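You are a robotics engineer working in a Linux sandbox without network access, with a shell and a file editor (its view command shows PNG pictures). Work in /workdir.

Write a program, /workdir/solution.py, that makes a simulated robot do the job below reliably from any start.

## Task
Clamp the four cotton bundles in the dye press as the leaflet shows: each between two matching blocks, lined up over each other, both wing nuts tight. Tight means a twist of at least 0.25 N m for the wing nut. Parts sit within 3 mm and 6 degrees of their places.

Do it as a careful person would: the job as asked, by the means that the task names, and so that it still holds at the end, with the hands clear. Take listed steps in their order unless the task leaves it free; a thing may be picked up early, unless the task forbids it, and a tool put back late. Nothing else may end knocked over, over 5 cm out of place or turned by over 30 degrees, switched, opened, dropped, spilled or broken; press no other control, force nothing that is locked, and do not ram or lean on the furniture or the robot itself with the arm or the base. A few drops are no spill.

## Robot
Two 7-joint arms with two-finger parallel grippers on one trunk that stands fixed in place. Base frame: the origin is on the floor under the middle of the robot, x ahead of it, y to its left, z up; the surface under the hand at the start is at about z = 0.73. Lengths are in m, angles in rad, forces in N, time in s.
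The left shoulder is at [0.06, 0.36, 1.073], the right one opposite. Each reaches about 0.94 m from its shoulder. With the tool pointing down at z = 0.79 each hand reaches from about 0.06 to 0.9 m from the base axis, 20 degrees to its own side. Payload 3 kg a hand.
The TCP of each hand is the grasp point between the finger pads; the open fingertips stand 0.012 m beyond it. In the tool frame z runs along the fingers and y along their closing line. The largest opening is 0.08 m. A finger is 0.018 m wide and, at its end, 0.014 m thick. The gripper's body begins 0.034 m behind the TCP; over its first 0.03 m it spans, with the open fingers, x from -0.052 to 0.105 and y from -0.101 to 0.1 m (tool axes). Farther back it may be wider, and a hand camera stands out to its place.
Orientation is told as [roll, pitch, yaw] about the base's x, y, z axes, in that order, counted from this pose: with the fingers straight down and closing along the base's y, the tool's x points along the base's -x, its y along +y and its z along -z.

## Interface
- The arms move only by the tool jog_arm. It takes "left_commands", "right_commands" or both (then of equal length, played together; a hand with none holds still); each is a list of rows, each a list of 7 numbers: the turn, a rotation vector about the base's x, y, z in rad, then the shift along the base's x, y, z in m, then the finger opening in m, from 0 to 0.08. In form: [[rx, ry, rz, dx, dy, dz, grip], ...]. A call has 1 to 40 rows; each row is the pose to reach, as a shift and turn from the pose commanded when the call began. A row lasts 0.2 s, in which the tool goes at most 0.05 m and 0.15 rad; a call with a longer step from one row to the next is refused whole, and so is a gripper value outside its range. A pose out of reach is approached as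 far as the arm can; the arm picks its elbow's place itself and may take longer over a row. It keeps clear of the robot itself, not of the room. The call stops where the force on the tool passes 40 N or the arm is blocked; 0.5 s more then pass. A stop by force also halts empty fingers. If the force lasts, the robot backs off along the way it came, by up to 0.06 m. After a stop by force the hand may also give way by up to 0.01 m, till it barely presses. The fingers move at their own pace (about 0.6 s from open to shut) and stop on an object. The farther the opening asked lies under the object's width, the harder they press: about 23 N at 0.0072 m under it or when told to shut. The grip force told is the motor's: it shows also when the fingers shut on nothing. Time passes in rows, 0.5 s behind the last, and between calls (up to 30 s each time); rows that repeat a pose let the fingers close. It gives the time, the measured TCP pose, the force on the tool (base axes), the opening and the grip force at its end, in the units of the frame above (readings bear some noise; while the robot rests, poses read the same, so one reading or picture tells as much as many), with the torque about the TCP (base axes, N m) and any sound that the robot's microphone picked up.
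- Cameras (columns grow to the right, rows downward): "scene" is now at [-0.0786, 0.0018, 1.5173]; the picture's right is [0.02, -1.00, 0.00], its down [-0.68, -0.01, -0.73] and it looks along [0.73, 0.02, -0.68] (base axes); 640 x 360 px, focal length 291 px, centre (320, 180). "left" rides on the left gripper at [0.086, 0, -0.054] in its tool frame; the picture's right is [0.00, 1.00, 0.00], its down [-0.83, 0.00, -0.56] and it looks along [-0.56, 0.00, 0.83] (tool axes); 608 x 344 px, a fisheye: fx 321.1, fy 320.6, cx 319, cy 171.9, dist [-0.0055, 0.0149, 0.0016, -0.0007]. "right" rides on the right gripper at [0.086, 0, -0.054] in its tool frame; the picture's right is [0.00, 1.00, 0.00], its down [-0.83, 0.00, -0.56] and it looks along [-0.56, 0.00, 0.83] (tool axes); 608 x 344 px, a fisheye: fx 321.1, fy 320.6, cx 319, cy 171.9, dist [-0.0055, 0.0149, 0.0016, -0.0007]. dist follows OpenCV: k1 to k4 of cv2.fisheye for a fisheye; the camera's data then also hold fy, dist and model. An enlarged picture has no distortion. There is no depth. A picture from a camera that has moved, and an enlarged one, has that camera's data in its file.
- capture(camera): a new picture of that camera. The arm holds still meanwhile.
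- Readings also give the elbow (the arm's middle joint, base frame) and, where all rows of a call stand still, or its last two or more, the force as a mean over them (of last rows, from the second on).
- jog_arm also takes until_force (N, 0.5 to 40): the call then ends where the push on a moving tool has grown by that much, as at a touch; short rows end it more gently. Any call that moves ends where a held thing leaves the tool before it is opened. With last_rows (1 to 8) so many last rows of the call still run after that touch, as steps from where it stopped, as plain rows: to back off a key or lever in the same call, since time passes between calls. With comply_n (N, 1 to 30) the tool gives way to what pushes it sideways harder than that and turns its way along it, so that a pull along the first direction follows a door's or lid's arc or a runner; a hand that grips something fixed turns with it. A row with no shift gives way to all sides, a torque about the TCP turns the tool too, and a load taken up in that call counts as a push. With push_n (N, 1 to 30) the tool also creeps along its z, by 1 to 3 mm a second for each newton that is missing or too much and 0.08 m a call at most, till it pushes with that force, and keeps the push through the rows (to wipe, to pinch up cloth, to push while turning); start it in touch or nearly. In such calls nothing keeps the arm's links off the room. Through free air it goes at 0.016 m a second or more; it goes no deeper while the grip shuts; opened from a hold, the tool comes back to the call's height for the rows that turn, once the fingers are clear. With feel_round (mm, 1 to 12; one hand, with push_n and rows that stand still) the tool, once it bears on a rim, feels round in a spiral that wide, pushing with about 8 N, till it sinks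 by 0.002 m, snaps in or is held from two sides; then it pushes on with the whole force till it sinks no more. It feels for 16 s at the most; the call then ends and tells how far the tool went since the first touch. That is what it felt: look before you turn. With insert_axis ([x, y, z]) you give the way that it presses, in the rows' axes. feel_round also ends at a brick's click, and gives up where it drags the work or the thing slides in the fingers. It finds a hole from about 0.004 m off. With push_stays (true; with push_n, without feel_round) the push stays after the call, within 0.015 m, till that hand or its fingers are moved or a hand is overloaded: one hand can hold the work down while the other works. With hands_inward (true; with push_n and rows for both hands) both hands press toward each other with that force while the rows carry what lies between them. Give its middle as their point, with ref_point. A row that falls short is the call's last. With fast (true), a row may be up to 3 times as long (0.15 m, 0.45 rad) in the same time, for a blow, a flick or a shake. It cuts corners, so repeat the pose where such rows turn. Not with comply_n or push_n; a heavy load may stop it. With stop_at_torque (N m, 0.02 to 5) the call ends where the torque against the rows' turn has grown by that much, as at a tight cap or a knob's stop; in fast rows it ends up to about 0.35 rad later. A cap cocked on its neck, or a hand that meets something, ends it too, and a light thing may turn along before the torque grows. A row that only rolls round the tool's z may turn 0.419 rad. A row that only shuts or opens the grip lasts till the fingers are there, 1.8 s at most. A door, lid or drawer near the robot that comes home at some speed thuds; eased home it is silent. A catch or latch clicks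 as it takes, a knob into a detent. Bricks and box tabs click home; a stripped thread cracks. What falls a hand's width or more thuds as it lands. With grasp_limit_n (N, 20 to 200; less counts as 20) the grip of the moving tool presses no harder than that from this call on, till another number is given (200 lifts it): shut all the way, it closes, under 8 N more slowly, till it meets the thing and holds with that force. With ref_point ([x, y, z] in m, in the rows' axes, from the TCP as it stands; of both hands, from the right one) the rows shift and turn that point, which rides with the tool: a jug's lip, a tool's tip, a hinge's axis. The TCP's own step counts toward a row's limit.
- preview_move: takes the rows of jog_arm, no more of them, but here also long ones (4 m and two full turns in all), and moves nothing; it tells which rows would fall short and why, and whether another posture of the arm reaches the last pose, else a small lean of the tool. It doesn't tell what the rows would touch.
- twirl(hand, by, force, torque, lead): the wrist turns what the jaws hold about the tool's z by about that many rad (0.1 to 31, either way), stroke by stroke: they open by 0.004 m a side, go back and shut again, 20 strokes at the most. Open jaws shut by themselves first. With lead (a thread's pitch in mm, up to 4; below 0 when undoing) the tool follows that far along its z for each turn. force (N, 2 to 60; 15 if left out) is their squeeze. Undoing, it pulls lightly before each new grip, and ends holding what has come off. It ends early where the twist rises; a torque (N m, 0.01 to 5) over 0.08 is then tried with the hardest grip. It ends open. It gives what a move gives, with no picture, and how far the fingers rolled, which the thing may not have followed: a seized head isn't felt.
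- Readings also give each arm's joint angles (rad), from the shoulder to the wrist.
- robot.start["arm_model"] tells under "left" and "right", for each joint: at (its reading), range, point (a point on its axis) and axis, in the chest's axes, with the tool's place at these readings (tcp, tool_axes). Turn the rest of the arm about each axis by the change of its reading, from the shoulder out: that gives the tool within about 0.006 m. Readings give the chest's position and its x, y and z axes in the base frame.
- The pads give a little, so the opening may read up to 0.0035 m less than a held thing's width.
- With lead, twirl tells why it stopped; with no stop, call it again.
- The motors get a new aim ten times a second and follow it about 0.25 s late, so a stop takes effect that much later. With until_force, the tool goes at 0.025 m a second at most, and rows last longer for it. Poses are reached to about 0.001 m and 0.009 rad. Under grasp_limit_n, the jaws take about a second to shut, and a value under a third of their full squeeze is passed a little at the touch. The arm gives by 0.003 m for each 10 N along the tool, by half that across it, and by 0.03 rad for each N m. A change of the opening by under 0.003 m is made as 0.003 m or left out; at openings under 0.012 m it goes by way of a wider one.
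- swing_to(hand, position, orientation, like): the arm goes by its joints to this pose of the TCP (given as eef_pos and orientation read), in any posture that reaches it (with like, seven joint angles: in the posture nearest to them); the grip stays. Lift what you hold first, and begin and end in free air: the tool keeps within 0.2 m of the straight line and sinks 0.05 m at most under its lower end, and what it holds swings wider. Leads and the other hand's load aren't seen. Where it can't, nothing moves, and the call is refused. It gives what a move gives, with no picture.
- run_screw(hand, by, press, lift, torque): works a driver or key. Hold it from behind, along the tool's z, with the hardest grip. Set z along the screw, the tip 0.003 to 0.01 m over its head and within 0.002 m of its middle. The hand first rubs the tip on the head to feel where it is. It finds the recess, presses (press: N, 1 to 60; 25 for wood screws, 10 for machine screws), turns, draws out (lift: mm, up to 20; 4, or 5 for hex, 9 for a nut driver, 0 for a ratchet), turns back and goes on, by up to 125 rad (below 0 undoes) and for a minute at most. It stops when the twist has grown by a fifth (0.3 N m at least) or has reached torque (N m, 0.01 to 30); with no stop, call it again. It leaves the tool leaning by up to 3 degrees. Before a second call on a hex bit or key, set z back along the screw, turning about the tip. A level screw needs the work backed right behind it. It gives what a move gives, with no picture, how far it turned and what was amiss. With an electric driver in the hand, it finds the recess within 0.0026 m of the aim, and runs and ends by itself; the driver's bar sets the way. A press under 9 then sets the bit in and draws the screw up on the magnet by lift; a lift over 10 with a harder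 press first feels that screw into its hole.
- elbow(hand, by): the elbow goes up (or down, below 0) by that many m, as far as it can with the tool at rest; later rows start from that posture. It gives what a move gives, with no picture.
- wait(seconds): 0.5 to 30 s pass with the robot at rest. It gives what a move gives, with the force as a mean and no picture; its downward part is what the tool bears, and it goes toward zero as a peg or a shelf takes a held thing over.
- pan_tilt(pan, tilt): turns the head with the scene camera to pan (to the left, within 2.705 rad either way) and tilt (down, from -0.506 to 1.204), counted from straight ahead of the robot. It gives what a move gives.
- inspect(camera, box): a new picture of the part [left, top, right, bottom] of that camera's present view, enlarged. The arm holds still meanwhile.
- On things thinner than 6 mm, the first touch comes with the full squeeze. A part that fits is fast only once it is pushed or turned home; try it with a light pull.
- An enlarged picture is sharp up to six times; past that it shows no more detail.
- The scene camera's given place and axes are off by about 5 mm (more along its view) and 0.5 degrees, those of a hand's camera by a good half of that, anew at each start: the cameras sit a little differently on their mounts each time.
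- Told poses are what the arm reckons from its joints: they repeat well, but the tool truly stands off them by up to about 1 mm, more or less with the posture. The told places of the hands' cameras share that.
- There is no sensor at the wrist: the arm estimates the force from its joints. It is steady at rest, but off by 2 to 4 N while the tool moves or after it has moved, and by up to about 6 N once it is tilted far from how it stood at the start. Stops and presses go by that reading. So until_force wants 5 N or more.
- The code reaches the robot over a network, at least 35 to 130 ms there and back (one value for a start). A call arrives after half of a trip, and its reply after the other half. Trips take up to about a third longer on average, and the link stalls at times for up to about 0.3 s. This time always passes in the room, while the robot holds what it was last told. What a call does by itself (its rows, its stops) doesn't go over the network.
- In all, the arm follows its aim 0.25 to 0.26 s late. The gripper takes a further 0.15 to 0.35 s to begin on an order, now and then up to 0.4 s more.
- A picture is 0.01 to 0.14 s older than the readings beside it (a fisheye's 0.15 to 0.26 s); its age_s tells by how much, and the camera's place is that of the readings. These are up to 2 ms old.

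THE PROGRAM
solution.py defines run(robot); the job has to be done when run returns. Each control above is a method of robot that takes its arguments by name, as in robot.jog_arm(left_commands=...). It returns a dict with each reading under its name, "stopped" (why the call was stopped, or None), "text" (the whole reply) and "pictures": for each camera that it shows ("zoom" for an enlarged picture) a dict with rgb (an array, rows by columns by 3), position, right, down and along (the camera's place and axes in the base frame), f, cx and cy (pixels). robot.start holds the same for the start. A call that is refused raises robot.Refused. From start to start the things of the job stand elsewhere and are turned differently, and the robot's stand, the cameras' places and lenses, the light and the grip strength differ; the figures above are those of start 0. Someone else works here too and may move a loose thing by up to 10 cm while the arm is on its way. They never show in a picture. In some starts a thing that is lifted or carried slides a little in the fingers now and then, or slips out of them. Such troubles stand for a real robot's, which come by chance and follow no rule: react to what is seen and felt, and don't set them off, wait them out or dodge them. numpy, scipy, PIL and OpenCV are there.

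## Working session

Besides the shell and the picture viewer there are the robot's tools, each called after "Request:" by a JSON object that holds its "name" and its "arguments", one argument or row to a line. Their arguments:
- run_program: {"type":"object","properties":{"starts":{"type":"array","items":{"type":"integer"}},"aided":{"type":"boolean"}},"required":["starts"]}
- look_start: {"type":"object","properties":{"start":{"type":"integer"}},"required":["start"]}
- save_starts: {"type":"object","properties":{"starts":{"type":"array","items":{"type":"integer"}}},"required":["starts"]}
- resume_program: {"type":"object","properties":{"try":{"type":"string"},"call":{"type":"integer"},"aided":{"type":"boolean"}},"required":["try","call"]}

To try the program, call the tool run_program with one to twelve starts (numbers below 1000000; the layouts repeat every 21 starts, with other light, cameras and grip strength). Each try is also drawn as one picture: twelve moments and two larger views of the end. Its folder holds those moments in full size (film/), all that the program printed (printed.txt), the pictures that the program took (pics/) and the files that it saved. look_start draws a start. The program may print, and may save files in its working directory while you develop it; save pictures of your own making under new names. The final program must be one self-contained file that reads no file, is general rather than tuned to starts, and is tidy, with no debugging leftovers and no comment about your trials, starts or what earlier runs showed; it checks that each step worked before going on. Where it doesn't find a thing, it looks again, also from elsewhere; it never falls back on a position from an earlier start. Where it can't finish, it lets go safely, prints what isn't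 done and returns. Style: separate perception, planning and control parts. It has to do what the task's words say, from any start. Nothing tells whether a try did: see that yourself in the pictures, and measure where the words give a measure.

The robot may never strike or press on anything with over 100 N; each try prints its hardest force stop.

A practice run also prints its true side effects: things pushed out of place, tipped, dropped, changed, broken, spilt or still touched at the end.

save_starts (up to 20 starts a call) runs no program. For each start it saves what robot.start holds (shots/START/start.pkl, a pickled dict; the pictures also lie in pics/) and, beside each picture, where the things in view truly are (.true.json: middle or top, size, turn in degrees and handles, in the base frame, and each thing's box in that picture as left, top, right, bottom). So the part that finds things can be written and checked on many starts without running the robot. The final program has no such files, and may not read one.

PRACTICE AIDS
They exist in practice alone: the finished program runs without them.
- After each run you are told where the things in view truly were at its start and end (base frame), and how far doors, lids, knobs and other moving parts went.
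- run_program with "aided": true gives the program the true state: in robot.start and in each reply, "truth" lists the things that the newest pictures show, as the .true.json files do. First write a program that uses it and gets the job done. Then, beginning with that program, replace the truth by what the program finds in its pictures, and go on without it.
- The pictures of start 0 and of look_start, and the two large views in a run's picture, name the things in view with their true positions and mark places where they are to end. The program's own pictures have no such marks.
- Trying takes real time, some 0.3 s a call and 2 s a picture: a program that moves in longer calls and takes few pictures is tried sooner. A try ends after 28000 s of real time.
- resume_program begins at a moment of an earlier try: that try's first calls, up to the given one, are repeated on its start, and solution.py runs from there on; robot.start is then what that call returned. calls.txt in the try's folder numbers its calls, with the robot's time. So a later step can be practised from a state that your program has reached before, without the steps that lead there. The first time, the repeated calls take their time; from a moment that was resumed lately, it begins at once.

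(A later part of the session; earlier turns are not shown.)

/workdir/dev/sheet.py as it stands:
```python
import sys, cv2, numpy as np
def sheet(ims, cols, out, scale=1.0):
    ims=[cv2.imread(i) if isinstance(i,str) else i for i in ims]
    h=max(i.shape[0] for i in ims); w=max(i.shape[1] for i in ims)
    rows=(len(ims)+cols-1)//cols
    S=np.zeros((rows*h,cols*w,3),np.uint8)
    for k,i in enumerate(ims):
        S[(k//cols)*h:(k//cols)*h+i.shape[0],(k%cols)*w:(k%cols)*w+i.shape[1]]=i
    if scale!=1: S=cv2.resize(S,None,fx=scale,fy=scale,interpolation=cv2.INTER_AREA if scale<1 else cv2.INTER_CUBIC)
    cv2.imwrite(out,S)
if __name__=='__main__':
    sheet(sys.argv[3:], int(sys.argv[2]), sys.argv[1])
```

```bash
cd /workdir && sed -n 420,740p src/20_perception.py
```

```text
    shown = max(round(0.45 * at_most), sum(fit.shown for fit in each))
    return Fit(flattened(each[0].pose), shown, sum(fit.met for fit in each))


def from_other_sides(view, others, body, hiders):
    """Up to two views, the finest first, that show a body from other sides than that view and each other."""
    chosen, spot = [view], body[1][:3, 3]
    for other in sorted(others, key=lambda other: other.pixel_size(spot)):
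        if (len(chosen) < 3 and all(norm(unit(spot - other.eye) - unit(spot - one.eye)) > 0.35 for one in chosen)
                and other.shows_share(*body, hiders, 0.3)):
            chosen.append(other)
    return chosen[1:]


def cross_checked(fits, kind, view, others, bench):
    """What becomes of the best fits in a view when others have to show the part too, be it nearer or farther."""
    shape, hiders, checked = kind.shape, bench.bodies(), []
    for fit in sorted(fits, key=lambda fit: -fit.evidence)[:8]:
        sides = from_other_sides(view, others, (shape, fit.pose), hiders)
        if sides:
            start = search(sides[0], shape, at_depths(view, [fit.pose], np.arange(-15, 16) * 0.002), 0.002, hiders)[0]
            checked += [replace(joint_fit([view, *sides], shape, frame, spread, hiders), doubt=min(doubt, 0.06))
                        for frame, spread, doubt in ((fit.pose, freedom(fit.pose), fit.doubt), (start, UNSURE, 1))]
    return [fit for fit in checked
            if bench.has_room_for(Part(kind, fit.pose)) and (kind is NUT or not fit.doubt or fit.support > 0.8)]


def find_stray(view, others, kind, bench):
    """A part of that kind that has fallen on the press, or None."""
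    ledges = [Part(BASE, EYE)] + [step for step in bench.stack if step in bench.tops or step.kind in PLANKS]
    heights = {ledge.pose[2, 3] + ledge.kind.height for ledge in ledges}
    fits = [locate(view, kind.shape, [bench.press @ pose(spot) @ turn for turn in turns], 0.018, UNSURE,
                   [bench.press_body], tries=1)
            for spot in grid(np.arange(-4, 5) * 0.03, (-0.03, 0, 0.03), list(heights)) for turns in attitudes(kind)[:2]]
    fit = best_evident(kind, cross_checked([replace(fit, doubt=0.06) for fit in fits], kind, view, others, bench))
    log("stray", fit, EYE)
    return fit and Part(kind, fit.pose)


def find_again(view, part, hiders=(), span=0.012, spreads=None, yaws=(0,)):
    """The pose of a part that should be about where it was."""
    guesses = swivelled(part.pose, yaws)
    if part.kind is NUT:
        guesses = [unrolled(guess) @ pose(yaw=roll) for guess in guesses for roll in NUT_ROLLS]
    for spread, share in product(spreads or (freedom(part.pose), UNSURE), (1, 1 / 3)):  # a narrower search is finer
        fit = locate(view, part.kind.shape, guesses, share * span, spread, hiders, tries=3)
        log("seen", fit, part.pose)
        if is_found(part.kind, fit):
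            return fit.pose
    raise Trouble(f"the {part.kind.name} isn't where it was expected")


def follow_load(view, load):
    """Bring a load's pose up to date; gives whether it has shifted in the fingers."""
    shape, before = load.kind.shape, view.tool @ load.seeming
    fit = locate(view, shape, [before], 0.006, UNSURE, axes=view.tool[:3, 1:3].T)
    log("held", fit, before)
    if not is_found(load.kind, fit):
        raise Trouble(f"the {load.kind.name} has slipped in the fingers")
    shown, pixels, normals = view.outline(shape, before, ())
    points = apply(fit.pose, shape.points[shown])
    if np.std(((view.project(points) - pixels) * normals).sum(1)) * view.pixel_size(points) < 0.00045:
        return False
    load.pose, load.seeming = inv(view.tool) @ fit.pose @ inv(load.seeming) @ load.pose, inv(view.tool) @ fit.pose
    log("SLID")
    return True


def follow_press(view, bench, landmark=(BASE.shape, EYE), hiders=()):
    """The pose of the press, which shouldn't have moved much, from a body that is given in its frame."""
    shape, place = landmark
    stacked = [bench.placed(step).body for step in bench.stack if step.kind.shape is not shape]
    hiders = [*hiders, *stacked, *bench.stray_bodies]
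    fit = refine(view, shape, bench.press @ place, 0.002, STEADY, hiders)
    if fit.support < 0.75:
        pushed = locate(view, shape, [bench.press @ place], 0.004, PUSHED, hiders)
        fit = pushed if pushed.support > fit.support + 0.08 else fit
    log("press", fit, bench.press @ place)
    if fit.support < 0.45:  # the two edges of a side that is seen edge-on show as one
        raise Trouble("the press isn't where it was")
    return fit.pose @ inv(place)


def find_press(view, bench):
    """The pose of the press with all that is in it, where it may have been moved."""
    shape, before = bench.press_body
    for tiles, turns in ((0, 3), (2, 12), (2, 38)):
        shifts = with_z(0.05 * grid(*[np.arange(-tiles, tiles + 1)] * 2), 0)
        frames = swivelled(at_height(before, MAT_Z), np.arange(-turns, turns + 1) * 0.04)
        guesses = [pose(shift) @ frame for frame in frames for shift in shifts]
        fit = locate(view, shape, guesses, 0.025, hiders=bench.stray_bodies, tries=3)
        log("whole press", fit, before)
        if fit.support > 0.6:
            return fit.pose
    raise Trouble("the press can't be made out")


def find_nut(view, seat, hiders=()):
    """The pose of the nut on the rod over that seat; None if there is none."""
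    guesses = swivelled(raised(seat, 0.005), np.arange(24) * np.pi / 24)
    fit = locate(view, NUT.shape, guesses, 0.008, ON_THREAD, hiders, np.array([UP, 0.2 * view.pose[:3, 0]]), tries=4)
    log("nut", fit, seat)
    return fit.pose if is_found(NUT, fit) else None


def fit_top(view, part, hiders):
    """The fit of a part in the press where it was put, or else the best one round about."""
    shape = part.kind.shape
    guesses = swivelled(part.pose, [0] if shape.is_round else np.arange(-5, 6) * 0.1)
    fit = refine(view, shape, part.pose, 0.002, ASKEW, hiders)
    for span in (0.012, 0.03):
        if fit.support < 0.8:
            farther = locate(view, shape, guesses, span, ASKEW, hiders)
            fit = farther if farther.support > fit.support + 0.1 else fit
    return fit


def check_tops(view, bench, slack, others=()):
    """Take the uppermost parts off the stack that the view shows to be gone or out of place."""
    for step in bench.tops:
        part, (rest, press) = bench.placed(step), bench.without(step).press_body
        hiders = [(rest, raised(press, -0.002)), *bench.stray_bodies, *others]  # lowered, not to hide the part's foot
        if step.kind is NUT or not view.shows_share(*part.body, hiders, 0.4):
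            continue
        fit = fit_top(view, part, hiders)
        miss = inv(part.pose) @ fit.pose
        limit = slack + (0.005 if step.kind in ON_RODS else 0.0022)  # the rods leave no room for a small miss
        log("top", fit, part.pose)
        if fit.support < 0.5 or norm(miss[:3, 3]) > limit or norm(turn_of(miss)) > 0.07 + 20 * slack:
            bench.stack.remove(step)
            if is_found(step.kind, fit):
                bench.loose.append(Part(step.kind, flattened(fit.pose)))


def shows_all_bundles(view, bench):
    """Whether the closed press shows cloth, which is less yellow than the board, at the side of each bundle."""
    def coolness(step):
        part = bench.placed(step)
        side = np.sign(apply(inv(part.pose), view.eye)[1]) * step.kind.outline[:, 1].max()
        points = grid(np.linspace(-0.02, 0.02, 9), [side], np.linspace(0.3, 0.7, 3) * step.kind.height)
        return np.median(tints(sample(view.rgb, view.project(apply(part.pose, points))[None])) @ (-1, 1, 0))

    wood = next(coolness(step) for step in STEPS if step.kind is BOARD)
    log("cloth", np.array([100 * (coolness(step) - wood) for step in STEPS if step.kind is BUNDLE]))
    return all(coolness(step) > wood + 0.1 for step in STEPS if step.kind is BUNDLE)


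class Sight(NamedTuple):
    """A body as a camera shows it that isn't calibrated yet."""
    camera: str
    view: View
    shape: Shape
    fit: Fit

    @property
    def place(self):
        """Its pose if it stands on the mat's level."""
        return pose(self.view.along_rays(self.fit.pose[:3, 3], MAT_Z), yaw_of(self.fit.pose))

    def turned(self, yaw):
        return self._replace(fit=refine(self.view, self.shape, self.fit.pose @ pose(yaw=yaw), 0.0015, UNCALIBRATED))


def at_depths(view, frames, depths):
    return [pose(depth * unit(frame[:3, 3] - view.eye)) @ frame for frame in frames for depth in depths]


def sight_of(camera, view, shape, guess):
    """Find a body that may seem a few percent nearer or farther than it is."""
    rough = locate(view, shape, swivelled(guess, np.arange(-2, 3) * 0.01), 0.04, UNCALIBRATED)
    depths = np.arange(-4, 5) * 0.01 * norm(guess[:3, 3] - view.eye)
    guesses = at_depths(view, [levelled(rough.pose)], depths)
    return Sight(camera, view, shape, locate(view, shape, guesses, 0.015, UNCALIBRATED, tries=3))


class Eyes:
    """The three cameras, with what has been learnt about how they sit on their mounts."""

    def __init__(self, link):
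        self.link = link
        self.lenses = dict(link.robot.start["pictures"])
        self.mounts = {hand: inv(link.tool(hand)) @ camera_pose(self.lenses[hand]) for hand in HANDS}
        self.corrections = {camera: EYE for camera in self.lenses}
        self.are_calibrated = False

    def box_around(self, camera, points):
        """The part of a camera's picture that holds the points."""
        lens = self.lenses[camera]
        frame = self.link.tool(camera) @ self.mounts[camera] if camera in HANDS else camera_pose(lens)
        local = apply(inv(frame @ self.corrections[camera]), points)
        off_axis = np.arctan2(norm(local[:, :2], axis=1), local[:, 2])
        spread = off_axis if "dist" in lens else np.tan(np.minimum(off_axis, 1.4))
        pixels = lens["f"] * spread[:, None] * unit(local[:, :2]) + [lens["cx"], lens["cy"]]
        size = np.array(lens["rgb"].shape[1::-1])
        half = np.maximum(np.ptp(pixels, axis=0), size / 7) / 2
        middle = np.clip((pixels.min(0) + pixels.max(0)) / 2, 20 - half, size - 20 + half)
        return [int(v) for v in np.r_[np.maximum(middle - half, 0), np.minimum(middle + half + 1, size)]]

    def view(self, camera, picture):
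        if camera not in HANDS:
            return View(picture, camera_pose(picture) @ self.corrections[camera])
        frame = pose(self.link.offsets[camera]) @ camera_pose(picture)
        tool = frame @ inv(self.mounts[camera])
        return View(picture, frame @ self.corrections[camera], [(hand_shape(self.link.width(camera)), tool)], tool)

    def look(self, camera, points):
        """An enlarged view of the points."""
        self.link.come_to_rest()
        reply = self.link.call("inspect", camera=camera, box=self.box_around(camera, np.array(points)))
        return self.view(camera, reply["pictures"]["zoom"])

    def look_at(self, camera, *bodies, margin=0.01):
        corners = np.concatenate([apply(frame, np.concatenate(shape.corners)) for shape, frame in bodies])
        return self.look(camera, (corners[:, None] + with_z(rectangle(2, 2) * margin, 0)).reshape(-1, 3))

    def look_at_load(self, arm, *bodies):
        return self.look_at(arm.hand, (arm.load.kind.shape, arm.aim @ arm.load.pose), *bodies)

    def sight_press(self, camera, guess):
        return sight_of(camera, self.look_at(camera, (BASE.shape, guess), margin=0.02), BASE.shape, guess)

    def sight_pads(self, hand):
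        pads = pad_shape(self.link.width(hand))
        view = self.look(hand, apply(self.link.tool(hand), pads.points * 1.15))
        view.hiders = []
        guesses = at_depths(view, [view.tool], np.arange(-9, 10) * 0.0015)
        return Sight(hand, view, pads, locate(view, pads, guesses, 0.008, (0.004,) * 6, axes=view.pose[:3, :2].T))

    def sight_mat(self):
        """The head turns to other sides if the mat isn't in view."""
        for head in (None, (0, 0.75), (0.5, 0.75), (-0.5, 0.75), (0, 1.1), (0, 0.4)):
            if head:
                self.link.call("pan_tilt", pan=head[0], tilt=head[1])
            self.lenses["scene"] = self.link.call("capture", camera="scene")["pictures"]["scene"]
            rough = find_mat(self.view("scene", self.lenses["scene"]))
            if rough is None:
                continue
            view = self.look_at("scene", (MAT, rough), margin=0.03)
            view.repaint(greenness(view, rough))
            sight = sight_of("scene", view, MAT, rough)
            if sight.fit.support > 0.6:
                return sight
        raise Trouble("the mat with the parts isn't in view")

    def survey(self, camera, bench, others=None):
        """Forget the loose parts that a camera shows to be gone, and add the missing ones that it shows.

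        Where other views are given, one of them has to show a part too. Gives the views that it took.
        """
        corners = with_z(grid(*np.c_[Clutter.LOW - [0.02, 0], Clutter.HIGH]), 0)
        clutter = Clutter(self.look(camera, apply(bench.mat, corners)), bench.mat)
        bench.loose = list(filter(clutter.bears_out, bench.loose))
        for body in bench.bodies():
            clutter.erase(body)
        views, wanted = [], bench.missing
        for blob in clutter.blobs():
            kinds = [kind for kind in likely_kinds(blob) if kind in wanted & bench.missing]
            if not kinds:
                continue
            half = (0.15, 0.07) if blob.length > 0.13 else (0.05, 0.05)
            around = apply(pose(blob.middle, blob.axis), with_z(2 * rectangle(*half), 0))
            if not any(view.shows(around).all() for view in views):
                views.append(self.look(camera, around))
            view, found = next((view for view in views if view.shows(around).all()), views[-1]), {}
            for kind in kinds:
                fits = fit_blob(view, blob, kind, bench, 0.82 if others is None else 0.95)
                fit = best_evident(kind, fits if others is None else cross_checked(fits, kind, view, others, bench))
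                if fit:
                    found[Part(kind, fit.pose)] = fit
            part = max(filter(clutter.bears_out, found), default=None,
                       key=lambda part: found[part].evidence * part.kind.shape.step)
            if part:
                log(camera + " " + part.kind.name, found[part], EYE)
                clutter.erase(part.body)
                bench.add(part)
        return views or [clutter.view]

    def calibrate(self, sights):
        """Learn how the cameras sit and how far the arms are off; gives the poses of the mat and the press."""
        places = {sight.shape: sight.place for sight in sights if sight.shape in (MAT, BASE.shape)}
        spreads = {"scene": (0.005, 0.005, 0.015) + (0.009,) * 3, **dict.fromkeys(places, (0.02, 0.02, 0, 0, 0, 0.1))}
        for hand in HANDS:
            spreads[hand], spreads[hand + " arm"] = (0.003, 0.003) + (0.005,) * 4, (0.0008,) * 3 + (0,) * 3
        spreads.update({sight.view: (0.0003,) * 3 + (0.001,) * 3 for sight in sights if sight.shape in places})
        spread = np.concatenate(list(spreads.values()))

        def scene(numbers):
            changes, listed = dict(zip(spreads, numbers.reshape(-1, 6))), []
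            for camera, view, shape, _ in sights:
                true = view.tool
                if shape in places:
                    true = moved(places[shape], changes[shape] + changes[view] - changes.get(camera + " arm", 0))
                listed.append((view, shape, view.pose @ inv(view.pose @ moved(EYE, changes[camera])) @ true, ()))
            return listed

        def mismatch(numbers):
            pixels = [view.project(apply(seeming, shape.points[::9]))
                      - view.project(apply(sight.fit.pose, shape.points[::9]))
                      for (view, shape, seeming, _), sight in zip(scene(numbers * spread), sights)]
            return np.r_[np.concatenate(pixels).ravel() / 2, numbers]

        start = least_squares(mismatch, np.zeros(len(spread)), max_nfev=8).x * spread
        numbers, fits = adjust(scene, spread, (0.001, 0.0008, 0.0006), start)
        log("calibration", np.array([fit.support * 100 for fit in fits]))
        if min(fit.support for fit in fits) < 0.55:
            raise Trouble("the cameras don't agree on where the press is")
        changes = dict(zip(spreads, numbers.reshape(-1, 6)))
        for camera in self.corrections:
            self.corrections[camera] = self.corrections[camera] @ moved(EYE, changes[camera])
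        for hand in HANDS:
            self.link.offsets[hand] += changes[hand + " arm"][:3]
        self.are_calibrated = True
        return [moved(places[shape], changes[shape]) for shape in (MAT, BASE.shape)]
```

```bash
cd /workdir && tail -n 3 runs/085_start*/printed.txt | grep -v '^$' | paste -s -d' ' | fold -w 200; echo; tail -n 2 runs/084_start*/printed.txt | grep -v '^$' | paste -s -d' ' | fold -w 200
```

```text
==> runs/085_start2016/printed.txt <== UNDONE ['fitting a cotton bundle'] 3 drops 5 cpu 945 ==> runs/085_start2017/printed.txt <== UNDONE [] 18 drops 16 cpu 289 ==> runs/085_start2019/printed.txt <== 
UNDONE ['fitting a wing nut'] 17 drops 10 cpu 2438 ==> runs/085_start2023/printed.txt <== ==> runs/085_start2027/printed.txt <== ==> runs/085_start2028/printed.txt <== UNDONE ['fitting a hexagon block
'] 5 drops 8 cpu 1136 ==> runs/085_start2029/printed.txt <== UNDONE ['fitting a clamp bar'] 13 drops 11 cpu 1124 ==> runs/085_start2030/printed.txt <== UNDONE ['fitting a cotton bundle'] 2 drops 3 cpu
 1388 ==> runs/085_start2032/printed.txt <== UNDONE [] 18 drops 14 cpu 332 ==> runs/085_start2033/printed.txt <== UNDONE ['fitting a middle board'] 6 drops 7 cpu 1352 ==> runs/085_start2034/printed.tx
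t <== UNDONE ['fitting a middle board'] 6 drops 7 cpu 302 ==> runs/085_start2035/printed.txt <== UNDONE ['fitting a wing nut'] 17 drops 10 cpu 679

==> runs/084_start2016/printed.txt <== cpu 140 ==> runs/084_start2017/printed.txt <== drops 0 cpu 74 ==> runs/084_start2019/printed.txt <== drops 4 cpu 136 ==> runs/084_start2020/printed.txt <== drops
 6 cpu 96 ==> runs/084_start2021/printed.txt <== drops 13 cpu 67 ==> runs/084_start2023/printed.txt <== drops 6 cpu 190 ==> runs/084_start2024/printed.txt <== drops 9 cpu 270 ==> runs/084_start2027/pr
inted.txt <== drops 14 cpu 204 ==> runs/084_start2028/printed.txt <== cpu 71 ==> runs/084_start2029/printed.txt <== drops 5 cpu 297 ==> runs/084_start2030/printed.txt <== drops 6 cpu 352 ==> runs/084_
start2031/printed.txt <== drops 8 cpu 61
```

```bash
cd /workdir; cat dev/story.sh; for s in 2023 2027 2030; do echo "=== $s"; n=$(grep DROP runs/085_start$s/log.txt | tail -1 | cut -d' ' -f1); dev/story.sh runs/085_start$s $n 26 | cut -c1-170; done
```

```text
#!/bin/bash
# story.sh folder [from-call] [lines]
grep -E 'DROP|TROUBLE|ACTION' $1/log.txt | grep -v 'injected' | awk -v n=${2:-0} '$1>=n' | cut -c1-135 | head -${3:-16}
=== 2023
413 DROP hexagon block [731.0 267.0 926.0] in press [-268.0 1.0 188.0]
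=== 2027
316 DROP triangle block [715.0 111.0 927.0] in press [-95.0 -16.0 188.0]
390 ACTION None
390 TROUBLE no way to get the triangle block to its place 
=== 2030
197 DROP cotton bundle [749.0 -99.0 931.0] in press [84.0 26.0 192.0]
248 ACTION None
248 TROUBLE no way to get the cotton bundle to its place 
325 ACTION None
325 TROUBLE no way to get the cotton bundle to its place 
401 ACTION None
401 TROUBLE no way to get the cotton bundle to its place 
460 ACTION None
460 TROUBLE no way to get the cotton bundle to its place 
537 ACTION None
537 TROUBLE no way to get the cotton bundle to its place 
615 ACTION None
615 TROUBLE no way to get the cotton bundle to its place 
692 ACTION None
692 TROUBLE no way to get the cotton bundle to its place 
```

```bash
cd /workdir && cat dev/seek_test.py dev/stray_test.py dev/replay.py; for s in 2019 2035 2034; do echo "=== $s"; n=$(grep DROP runs/085_start$s/log.txt | tail -1 | cut -d' ' -f1); dev/story.sh runs/085_start$s $n 20 | cut -c1-170; done
```

```text
"""the new surveys on the recorded pictures of recoveries (zooms are taken from what was recorded at that lookout)"""
import sys; sys.path.insert(0,'/workdir/dev')
from stray_test import *
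cases=collect([a for a in sys.argv[1:] if a.startswith('runs')]); only=[a for a in sys.argv[1:] if not a.startswith('runs')]
for name,case in cases.items():
    if only and not any(o in name for o in only): continue
    S.log=lambda *a:None
    try: job,pv=setup(case)
    except S.Trouble: continue
    f,a,ns,miss,tr=case; L=load(f)[1]; b=job.bench; groups=[]; t0=time.time(); out=[]
    for n in range(ns[0]+2,ns[-1]+1):
        nm,k,o=L[n-1]; job.link.readings.update(o)
        if nm=='inspect':
            v=job.eyes.view(k['camera'],decode(o)['pictures']['zoom']); v.n=n
            if not groups or np.linalg.norm(groups[-1][1][0].eye-v.eye)>0.005: groups.append((k['camera'],[]))
            groups[-1][1].append(v)
    def lg(*a):
        if len(a)==3 and isinstance(a[1],S.Fit):
            kind=K.get(a[0].split(' ',1)[-1],cur[0]); m=S.Part(kind,a[1].pose).middle; d=[np.linalg.norm(m-c) for t,c in tr if kind.name in t]
            out.append('%d:%s %.2f/%d e%s t%d'%(i,(a[0][0]+' '+kind.name)[:9],a[1].support,a[1].shown,'%.0f'%(1000*min(d)) if d and kind is not S.WASHER else 'z%.1f'%(m[2]*1000-739),np.degrees(S.tilt_of(a[1].pose))))
    if os.environ.get('CLEAR'): b.loose=[]
    S.log=lg; views=[]; cur=[None]
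    for i,(cam,vs) in enumerate(groups[:13]):
        if not b.missing: break
        it=iter([vs[0]])
        job.eyes.look=lambda c,pts:next(it,None) or max(vs,key=lambda v:(v.shows(pts.mean(0)+0.8*(pts-pts.mean(0))).all(),v.focal))
        new=job.eyes.survey(cam,b,views)
        if i==1: new.append(pv[0])
        if b.missing and vs[-1].n in ns:
            new.append(vs[-1])
            for kind in b.missing:
                cur[0]=kind; s=S.find_stray(vs[-1],views,kind,b)
                if s: b.add(s); out[-1]+='*'
        views+=new
    print(name[9:],len(b.stack),' | '.join(out),'MISSING',[k.name for k in b.missing],'%.0fs'%(time.time()-t0),flush=True)
"""find_stray on the recorded views of the recoveries in fault-injection runs"""
import sys,glob,re,os,time; sys.path.insert(0,'/workdir/dev')
from replay import *
P='/workdir/dev/strays.pkl'
def collect(pats):
    cases=pickle.load(open(P,'rb')) if os.path.exists(P) else {}
    for f in sorted(sum(map(glob.glob,pats),[])):
        lines=[l.split(' ',1) for l in open(f+'/log.txt') if l[0].isdigit()]; start,L=load(f); seen=None
        states=sorted(int(p.split('_')[-1][:-4]) for p in glob.glob(f+'/state_*'))
        for a,b in zip(states,states[1:]+[9999]):
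            ns=sorted({int(n) for n,t in lines if a<int(n)<=b and t.startswith(('stray','whole press'))})
            miss=[eval(t[8:]) for n,t in lines if a<int(n)<=b and t.startswith('missing') and t.strip().endswith(']')]
            if len(ns)<2 or len(miss)<5: continue
            tr={}
            for n in ns: tr.update({(t['name'],tuple(np.round(t['centre'],3))):1 for t in L[n-1][2].get('truth') or []})
            key=sorted(k for k in tr if k[1][2]>0.755)
            if key==seen: continue
            seen=key; cases[f[5:]+'@%d'%a]=(f,a,ns,miss[4],list(tr))
    pickle.dump(cases,open(P,'wb')); return cases
def setup(case):
    f,a,ns,miss,tr=case; job=state(f,a); L=load(f)[1]; views=[]
    for n in ns:
        for _,_,o in L[a:n]:
            if not isinstance(o,str): job.link.readings.update(o)
        views.append(job.eyes.view(L[n-1][1]['camera'],decode(L[n-1][2])['pictures']['zoom']))
    b=job.bench; b.loose=[p for p in b.loose if any(t==p.kind.name and np.linalg.norm(p.middle-m)<0.006 and m[2]<0.755 for t,m in tr)]
    b.press=S.follow_press(views[0],b)
    return job,views
K={k.name:k for k in S.KINDS}
if __name__=='__main__':
    res=[]; S.log=lambda *a:res.append(a[1]) if a[0]=='stray' else None
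    cases=collect([a for a in sys.argv[1:] if a.startswith('runs')]); ims=[]
    only=[a for a in sys.argv[1:] if not a.startswith('runs')]
    for name,case in cases.items():
        if only and not any(o in name for o in only): continue
        job,views=setup(case); b=job.bench
        for kn in case[3]:
            true=[np.array(m) for t,m in case[4] if kn in t and m[2]>0.755 and all(np.linalg.norm(b.placed(s).middle-m)>0.008 for s in b.stack if s.kind.name==kn)]
            out=[]; t0=time.time()
            for k in range(2,min(5,len(views)+1)):
                r=S.find_stray(views[:k],K[kn],b); ft=res[-1]; m=S.Part(K[kn],ft.pose).middle
                out.append('%s%.2f/%d e%s t%d'%('*' if r else ' ',ft.support,ft.shown,'%.0f'%min(np.linalg.norm(m-t)*1000 for t in true) if true else '-',np.degrees(S.tilt_of(ft.pose))))
                if len(only)==1 and "@" in only[0]: ims.append(draw(views[k-1],[(K[kn].shape,ft.pose)],b.bodies(),label=name[9:]+kn[:4]))
            print(name[9:],len(b.stack),kn[:8],'|'.join(out),'%.0fs'%(time.time()-t0),flush=True)
    if ims: sheet(ims,3,'/tmp/s.png',0.7)
"""offline replay of a recorded run: R=Replay('runs/009_start4'); S.main(R)"""
import sys, pickle, cv2, numpy as np
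sys.path.insert(0,'/workdir'); sys.path.insert(0,'/workdir/dev')
import solution as S
from sheet import sheet
class End(BaseException): pass
import functools
@functools.lru_cache(1)
def load(folder):
    f=open(folder+'/rec.pkl','rb'); start=pickle.load(f); log=[]
    while True:
        try: log.append(pickle.load(f))
        except Exception: break
    return start,log
def decode(o):
    o=dict(o); o['pictures']={c:{**p,'rgb':cv2.imdecode(p['rgb'],1)} for c,p in o['pictures'].items()}; return o
class Replay:
    class Refused(Exception): pass
    def __init__(s,folder,stop=None,strict=False):
        s.start,s.log=load(folder); s.n=0; s.stop=stop; s.strict=strict; s.truth=s.start.get('truth')
    def __getattr__(s,name):
        def f(**kw):
            if s.n>=len(s.log) or s.n==s.stop: raise End('end of log')
            n,k,o=s.log[s.n]
            if n!=name or k.get('camera')!=kw.get('camera'): raise End(f'diverged at {s.n+1}: {name} vs {n}')
            if 'box' in k and np.abs(np.array(k['box'])-kw['box']).max()>12: print('box differs at',s.n+1,k['box'],kw['box'])
            s.n+=1
            if isinstance(o,str): raise s.Refused(o)
            if o.get('truth'): s.truth=o['truth']
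            return decode(o)
        return f
def draw(view,bodies,hiders=(),scale=1,colour=(255,0,255),img=None,label=None):
    if img is None:
        img=np.ascontiguousarray(np.clip(view.rgb,0,255).astype(np.uint8)[:,:,::-1])
        if scale!=1: img=cv2.resize(img,None,fx=scale,fy=scale,interpolation=cv2.INTER_CUBIC)
    for shape,T in bodies:
        _,px,_=view.outline(shape,T,hiders)
        for u in px: cv2.circle(img,tuple(np.round(((u+.5)*scale-.5)*16).astype(int).tolist()),12,colour,-1,cv2.LINE_AA,4)
    if label: cv2.putText(img,label,(4,16),0,0.55,(0,255,255),1,cv2.LINE_AA)
    return img
CALLS=[]
def spy():
    """record every locate() call: (view, shape, guesses, fit, hiders)"""
    orig,oref,depth=S.locate,S.refine,[0]
    def note(e):
        CALLS.append(e)
        if getattr(S,'job',None): MARKS.setdefault(S.job.link.robot.n,[]).append(e)
    def locate(view,shape,guesses,span,*a,**k):
        depth[0]+=1; fit=orig(view,shape,guesses,span,*a,**k); depth[0]-=1
        note((view,shape,guesses,fit,k.get('hiders',a[1] if len(a)>1 else ()))); return fit
    def refine(view,shape,start,reach,*a,**k):
        fit=oref(view,shape,start,reach,*a,**k)
        if not depth[0]: note((view,shape,[start],fit,k.get('hiders',a[1] if len(a)>1 else ())))
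        return fit
    S.locate=locate; S.refine=refine
def lenient():
    """replay with changed code: the aim follows the recorded tool pose"""
    of=S.Arm.follow
    def follow(s,poses,**k):
        r=of(s,poses,**k); s.aim=s.tool
        return None if r and 'fell short of its aim' in r else r
    S.Arm.follow=follow
def state(folder,n):
    R=Replay(folder); job=S.restore(R,f'{folder}/state_{n}.pkl'); S.job=job; R.n=n
    for _,_,o in R.log[:n]:
        if not isinstance(o,str): job.link.readings.update(o)
    import gzip
    for h,(aim,op) in pickle.load(gzip.open(f'{folder}/state_{n}.pkl','rb'))['arms'].items(): job.arms[h].aim=aim
    return job
np.set_printoptions(precision=4,suppress=True,linewidth=200)
MARKS={}
def rerun(folder,stop=None,quiet=False):
    """replay a run with the present code; MARKS[n] lists the locate calls made after call n"""
    lenient(); spy(); S.save=lambda j:None; R=Replay(folder,stop)
    if quiet: S.log=lambda *a:None
    try: S.main(R)
    except BaseException as e: print('END',repr(e),R.n)
    return R
def show(ns,cols=3,scale=0.7):
    ims=[]
    for n in ns:
        im=None
        for (v,sh,g,f,h),c in zip(MARKS[n],((255,0,255),(0,255,255),(255,255,0),(0,0,255))): im=draw(v,[(sh,f.pose)],h,img=im,colour=c,label=str(n))
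        ims.append(im)
    sheet(ims,cols,'/tmp/s.png',scale)
=== 2019
900 DROP wing nut [717.0 -140.0 927.0] in press [108.0 0.0 188.0]
981 ACTION None
981 TROUBLE no way to get the wing nut to its place 
1060 ACTION None
1060 TROUBLE no way to get the wing nut to its place 
1137 ACTION None
1137 TROUBLE no way to get the wing nut to its place 
1214 ACTION None
1214 TROUBLE no way to get the wing nut to its place 
1291 ACTION None
1291 TROUBLE no way to get the wing nut to its place 
1370 ACTION None
1370 TROUBLE no way to get the wing nut to its place 
1449 ACTION None
1449 TROUBLE no way to get the wing nut to its place 
=== 2035
877 DROP wing nut [648.0 75.0 929.0] in press [-85.0 -66.0 190.0]
893 ACTION MOVE wing nut left g9 (0.624 -0.075 0.747 y-119 t89)->(0.615 -0.069 0.752 y149 t32)
913 ACTION MOUNT 16 wing nut left g1 (0.614 -0.067 0.739 y-17 t0)->(0.710 0.107 0.883 y-22 t0)
939 ACTION SWEEP wing nut right (0.640 0.085 0.754 y7 t21)->(0.679 -0.213 0.754 y7 t21)
972 ACTION SWEEP wing nut right (0.665 -0.079 0.754 y7 t21)->(0.680 -0.198 0.754 y7 t21)
1004 ACTION None
1004 TROUBLE no way to get the wing nut to its place 
1027 ACTION SWEEP wing nut right (0.661 -0.110 0.754 y22 t21)->(0.702 -0.207 0.754 y22 t21)
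1048 ACTION None
1048 TROUBLE no way to get the wing nut to its place 
1070 ACTION None
1070 TROUBLE no way to get the wing nut to its place 
1092 ACTION None
1092 TROUBLE no way to get the wing nut to its place 
1114 ACTION None
1114 TROUBLE no way to get the wing nut to its place 
1136 ACTION None
1136 TROUBLE no way to get the wing nut to its place 
1158 ACTION None
1158 TROUBLE no way to get the wing nut to its place 
=== 2034
476 DROP middle board [732.0 -11.0 928.0] in press [10.0 0.0 189.0]
483 TROUBLE the press can't be made out 
488 TROUBLE the press can't be made out 
493 TROUBLE the press can't be made out 
498 TROUBLE the press can't be made out 
503 TROUBLE the press can't be made out 
508 TROUBLE the press can't be made out 
513 TROUBLE the press can't be made out 
```

```bash
cd /workdir && python3 dev/lastscene.py runs/085_start2019 runs/085_start2035 runs/085_start2030 runs/085_start2034 runs/085_start2023 runs/085_start2027 runs/085_start2016 runs/085_start2028; cat dev/lastscene.py
```

```text
"""lastscene.py folder... -> /tmp/s.png: the last wide scene zoom of each run"""
import sys; sys.path.insert(0,'/workdir/dev')
from replay import *
ims=[]
for f in sys.argv[1:]:
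    f,_,n=f.partition('@'); start,L=load(f); L=L[:int(n)] if n else L
    o=[o for n,k,o in L if n=='inspect' and k['camera']=='scene' and k['box'][2]-k['box'][0]>250][-1]
    im=decode(o)['pictures']['zoom']['rgb'][:,:,::-1][70:290,60:580]; ims.append(cv2.resize(im,None,fx=1.4,fy=1.4,interpolation=cv2.INTER_CUBIC))
    cv2.putText(ims[-1],f[-4:],(4,16),0,0.55,(0,0,255),1)
sheet(ims,2,'/tmp/s.png',1)
```

View /tmp/s.png

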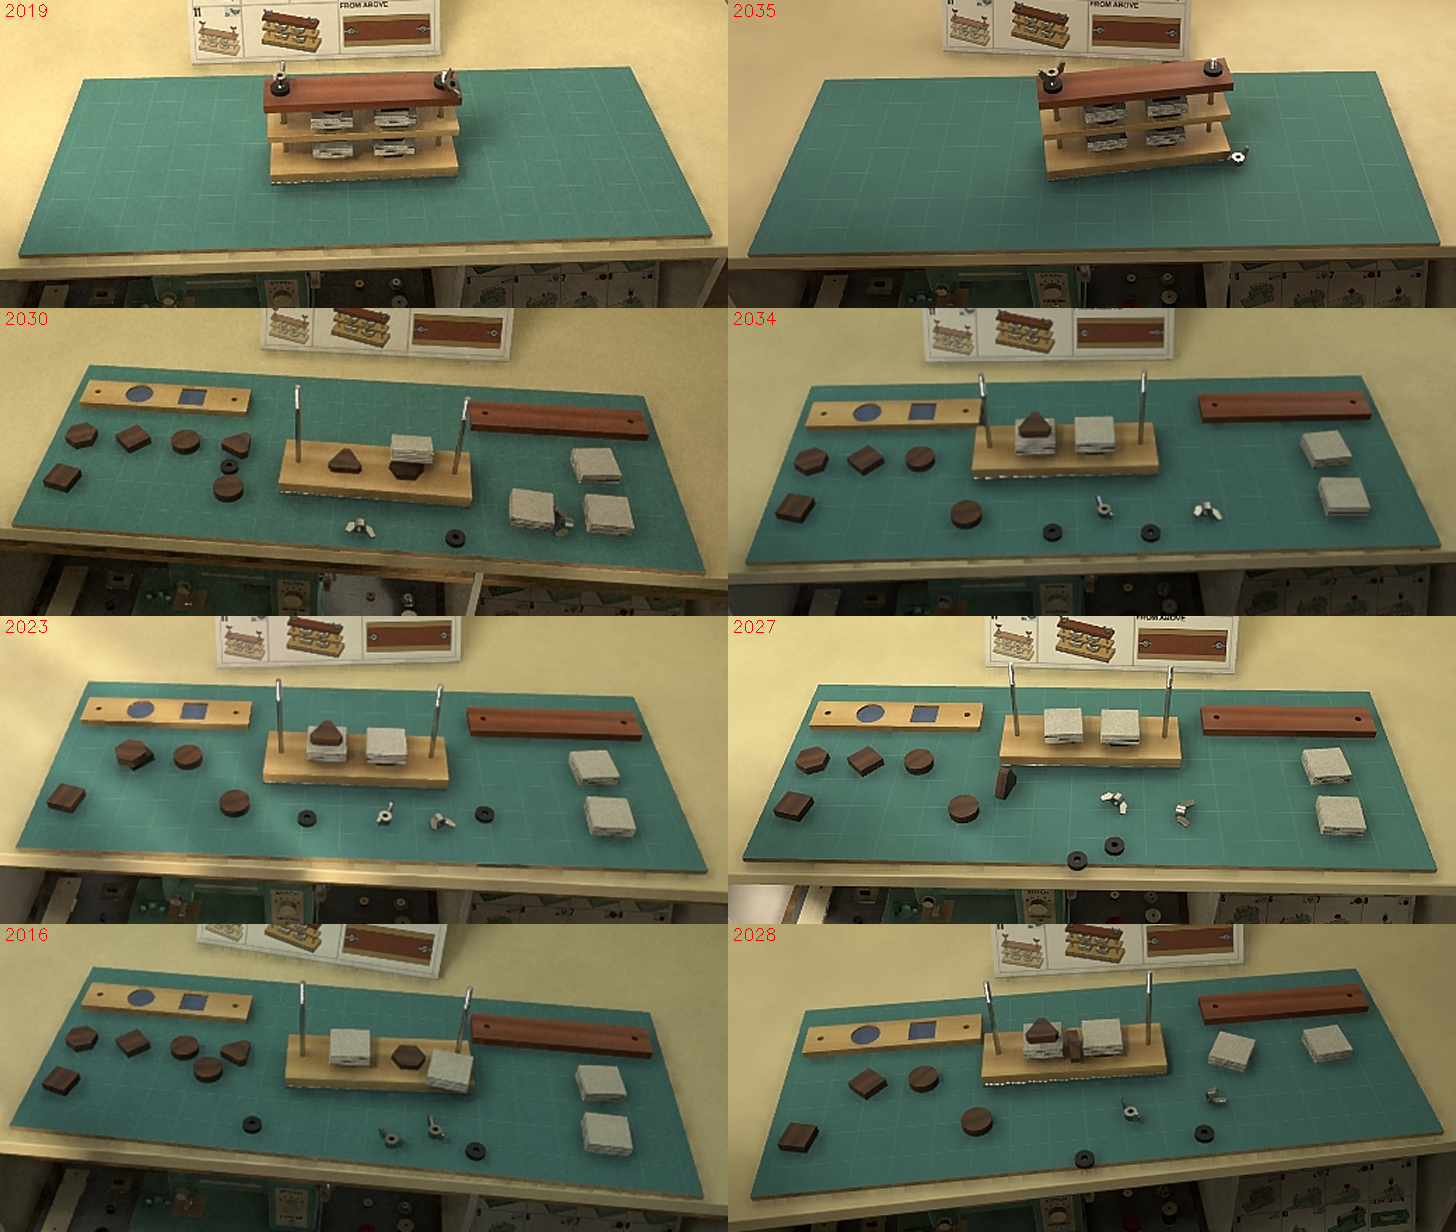

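```bash
cd /workdir && sed -n 150,365p src/10_parts.py
```

```text
    lying = pose((0, HUB_HEIGHT, 0.0078)) @ ON_SIDE
    return Kind("wing nut", shape, outline, WING[:, 1].max(), 2, grips, lying, on_edge(HUB_RADIUS, 0.57, 0.008))


def bundle_kind():
    outline = rectangle(0.056, 0.056)
    shape = Shape(0.002, fuzz=0.0005).prism(outline, 0, 0.019, rounding=0.0003, taper=0.0011)
    grips = top_grips(0.056, 0.004)
    return Kind("cotton bundle", shape, outline, 0.019, 4, grips + leaning(grips))


TRIANGLE = block_kind("triangle block", cut_triangle(0.0162, 0.024), 3)
HEXAGON = block_kind("hexagon block", polygon(0.024, 6), 6)
SQUARE = block_kind("square block", rectangle(0.038, 0.038), 4)
ROUND = block_kind("round block", polygon(0.021, 48), 24)
BLOCKS = (TRIANGLE, HEXAGON, SQUARE, ROUND)
BOARD = board_kind("middle board", 0.012, [rectangle(*[0.038 + 2 * POCKET_PLAY] * 2) + [POCKET_X, 0],
                                           polygon(0.021 + POCKET_PLAY, 40) - [POCKET_X, 0]])
BAR = board_kind("clamp bar", 0.014, [])
BASE, BUNDLE, WASHER, NUT = base_kind(), bundle_kind(), washer_kind(), nut_kind()
MAT = Shape(0.01).prism(rectangle(*MAT_SIZE), -MAT_THICKNESS, 0, edges=False).rim(rectangle(*MAT_SIZE), 0)
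ROD_TIP = rod_shape(ROD_TOP - 0.011, 0.0007, 28)
TABLE = Shape(0).box((-1, 1), (-1, 1), (-0.1, -MAT_THICKNESS))
BACKDROP = joined([(Shape(0).box((0, 1), (-1, 1), (0, 1)), pose((0.2, 0, 0), turn=(0, 0.35, 0)))])  # the leaflet's room
PLANKS = (BOARD, BAR)
ON_RODS = (BOARD, BAR, WASHER, NUT)


@dataclass(eq=False)
class Part:
    kind: Kind
    pose: np.ndarray

    @property
    def body(self):
        return self.kind.shape, self.pose

    @property
    def middle(self):
        return apply(self.pose, UP * self.kind.height / 2)

    @property
    def bottom(self):
        return apply(self.pose, self.kind.shape.points)[:, 2].min()

    @property
    def top(self):
        return apply(self.pose, self.kind.shape.points)[:, 2].max()

    @property
    def is_piled(self):
        """Whether it lies on something; a block, bundle or plank may also lean on it."""
        return (self.top - self.kind.height if self.kind.lying is None else self.bottom) > MAT_Z + 0.004

    @property
    def footprint(self):
        return hull(apply(self.pose, np.concatenate(self.kind.shape.corners)))

    def gap(self, outline):
        return outline_gaps(apply(self.pose, self.kind.shape.points[::3]), outline).min()


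@dataclass(eq=False)
class Load(Part):
    """A part in the fingers. Its pose, and the pose that the camera made of it, are in the tool's frame."""
    seeming: np.ndarray = None
    taken_at: np.ndarray = None  # the tool's pose when it gripped the part

    def tool_for(self, goal, height):
        """The tool pose that brings the part that high over the goal."""
        return raised(goal @ inv(self.pose), height)


def leaflet():
    """The parts in the leaflet's order, each with its place in the frame of the press base."""
    steps, z = [], BASE_TOP
    for blocks, cover in (((TRIANGLE, HEXAGON), BOARD), ((ROUND, SQUARE), BAR)):
        z -= POCKET_DEPTH
        for pair in (blocks, (BUNDLE, BUNDLE), blocks):
            steps += [Part(kind, pose((x, 0, z))) for kind, x in zip(pair, (-POCKET_X, POCKET_X))]
            z += pair[0].height
        steps.append(Part(cover, pose((0, 0, z))))
        z += cover.height
    for kind in (WASHER, NUT):
        steps += [Part(kind, pose((x, 0, z))) for x in (-ROD_X, ROD_X)]
        z += kind.height
    return steps


STEPS = leaflet()


def past_mat(mat, points):
    """How far points lie beyond the edge of the mat; below 0 on it."""
    return box_gap(apply(inv(mat), points)[..., :2], MAT_SIZE / 2)


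@cache
def press_shape(steps):
    return joined([(BASE.shape, EYE)] + [step.body for step in steps])


@dataclass
class Bench:
    """What is known of the things on the table."""
    mat: np.ndarray = None
    press: np.ndarray = None
    stack: list = field(default_factory=list)  # the steps that are done
    loose: list = field(default_factory=list)
    clamping: list = field(default_factory=list)  # the nuts that have been turned till they resisted
    snags: list = field(default_factory=list)  # tool poses that an arm failed to get to

    @property
    def to_do(self):
        return [step for step in STEPS if step not in self.stack]

    @property
    def missing(self):
        """How many parts of each kind are neither in the press nor known to lie about."""
        if self.press is None:
            return Counter([BASE])
        return Counter(step.kind for step in self.to_do) - Counter(part.kind for part in self.loose)

    @property
    def tops(self):
        """The steps that are done and that no later one covers."""
        def covers(upper, lower):
            way = (upper.pose - lower.pose)[:3, 3]
            return way[2] > 0 and abs(way[0]) < max(upper.kind.radius, lower.kind.radius)

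        return [step for step in self.stack if not any(covers(other, step) for other in self.stack)]

    @property
    def base(self):
        return Part(BASE, self.press)

    @property
    def press_body(self):
        return press_shape(tuple(self.stack)), self.press

    @property
    def stray_bodies(self):
        """The bodies of the loose parts that lie on the press."""
        return [part.body for part in self.loose if part.middle[2] > MAT_Z + BASE_TOP]

    def placed(self, step):
        return Part(step.kind, self.press @ step.pose)

    def has_room_for(self, part):
        middles = np.array([other.middle for other in [self.base, *self.loose, *map(self.placed, self.stack)]])
        return (norm(middles - part.middle, axis=1).min() > 0.012
                and part.kind.shape.gap(apply(inv(part.pose), middles)) > 0
                and press_shape(tuple(self.stack)).gap(apply(inv(self.press), [part.middle])) > -ROD_RADIUS - 0.001)

    def add(self, part):
        if part.kind is BASE:
            self.press = part.pose
        elif self.has_room_for(part):
            self.loose.append(part)

    def shuns(self, tool):
        """Whether an arm has failed more than once to get to that pose or over it."""
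        return sum(norm(at_height(tool, 0) - at_height(snag, 0)) < 0.05 for snag in self.snags) > 1

    def without(self, *parts):
        return replace(self, loose=[part for part in self.loose if part not in parts],
                       stack=[step for step in self.stack if step not in parts])

    def bodies(self):
        return [self.press_body] + [part.body for part in self.loose] if self.press is not None else []

    def surroundings(self):
        return joined([(shape, self.mat) for shape in (TABLE, MAT, BACKDROP)] + self.bodies())


def finger_boxes(opening):
    """Limits along the tool's x, y and z of boxes that enclose the fingers."""
    sections = (((-0.009, 0.009), (0, 0.0148), (-0.006, FINGER_TIP)),
                ((-0.010, 0.010), (0.007, 0.021), (-0.016, -0.006)),
                ((-0.011, 0.011), (0.007, 0.027), (-0.036, -0.016)))
    return [(x, side * (opening / 2 + np.array(y)), z) for side in (-1, 1) for x, y, z in sections]


HAND_BOXES = (((-0.023, 0.023), (-0.102, 0.102), (-0.064, -0.034)),   # palm
              ((-0.033, 0.033), (-0.104, 0.104), (-0.105, -0.064)),   # gripper body
              ((-0.054, -0.023), (-0.040, 0.040), (-0.105, -0.034)),  # bracket
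              ((0.068, 0.105), (-0.020, 0.020), (-0.100, -0.034)),    # camera
              ((0.020, 0.080), (-0.012, 0.012), (-0.110, -0.062)),    # camera arm
              ((-0.048, 0.090), (-0.050, 0.050), (-0.165, -0.105)),   # flange
              ((-0.060, 0.130), (-0.130, 0.130), (-0.270, -0.165)))   # wrist
HAND_POINTS = np.concatenate([grid(*(np.linspace(*limits, 7) for limits in box))
                              for box in [*finger_boxes(0), *HAND_BOXES]])


def hand_shape(opening):
    """The parts of the hand that hide things from a camera."""
    shape = Shape(0.001)
    for limits in finger_boxes(opening) + list(HAND_BOXES[:3]):
        shape.box(*limits)
    return shape


def pad_shape(opening):
    """The edges of the finger pads that show in the hand's own camera."""
    shape = Shape(0.001)
    front = [[0.00875, 0.003, 0.0102], [0.00875, 0.0095, 0.0102], [0.00875, 0.0095, -0.00545],
             [0.00875, 0.003, -0.00545]]
    top = [[0.00875, 0.0081, -0.0058], [-0.0076, 0.0079, -0.006], [-0.0076, 0.003, -0.006]]
    for side in (-1, 1):
        for line in (front, top):
            corners = (np.array(line) + [0, opening / 2, 0]) * [1, side, 1]
            for start, end in zip(corners, corners[1:]):
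                shape.edge(start, end, [unit(CAMERA_AT)] * 2)
    return shape
```

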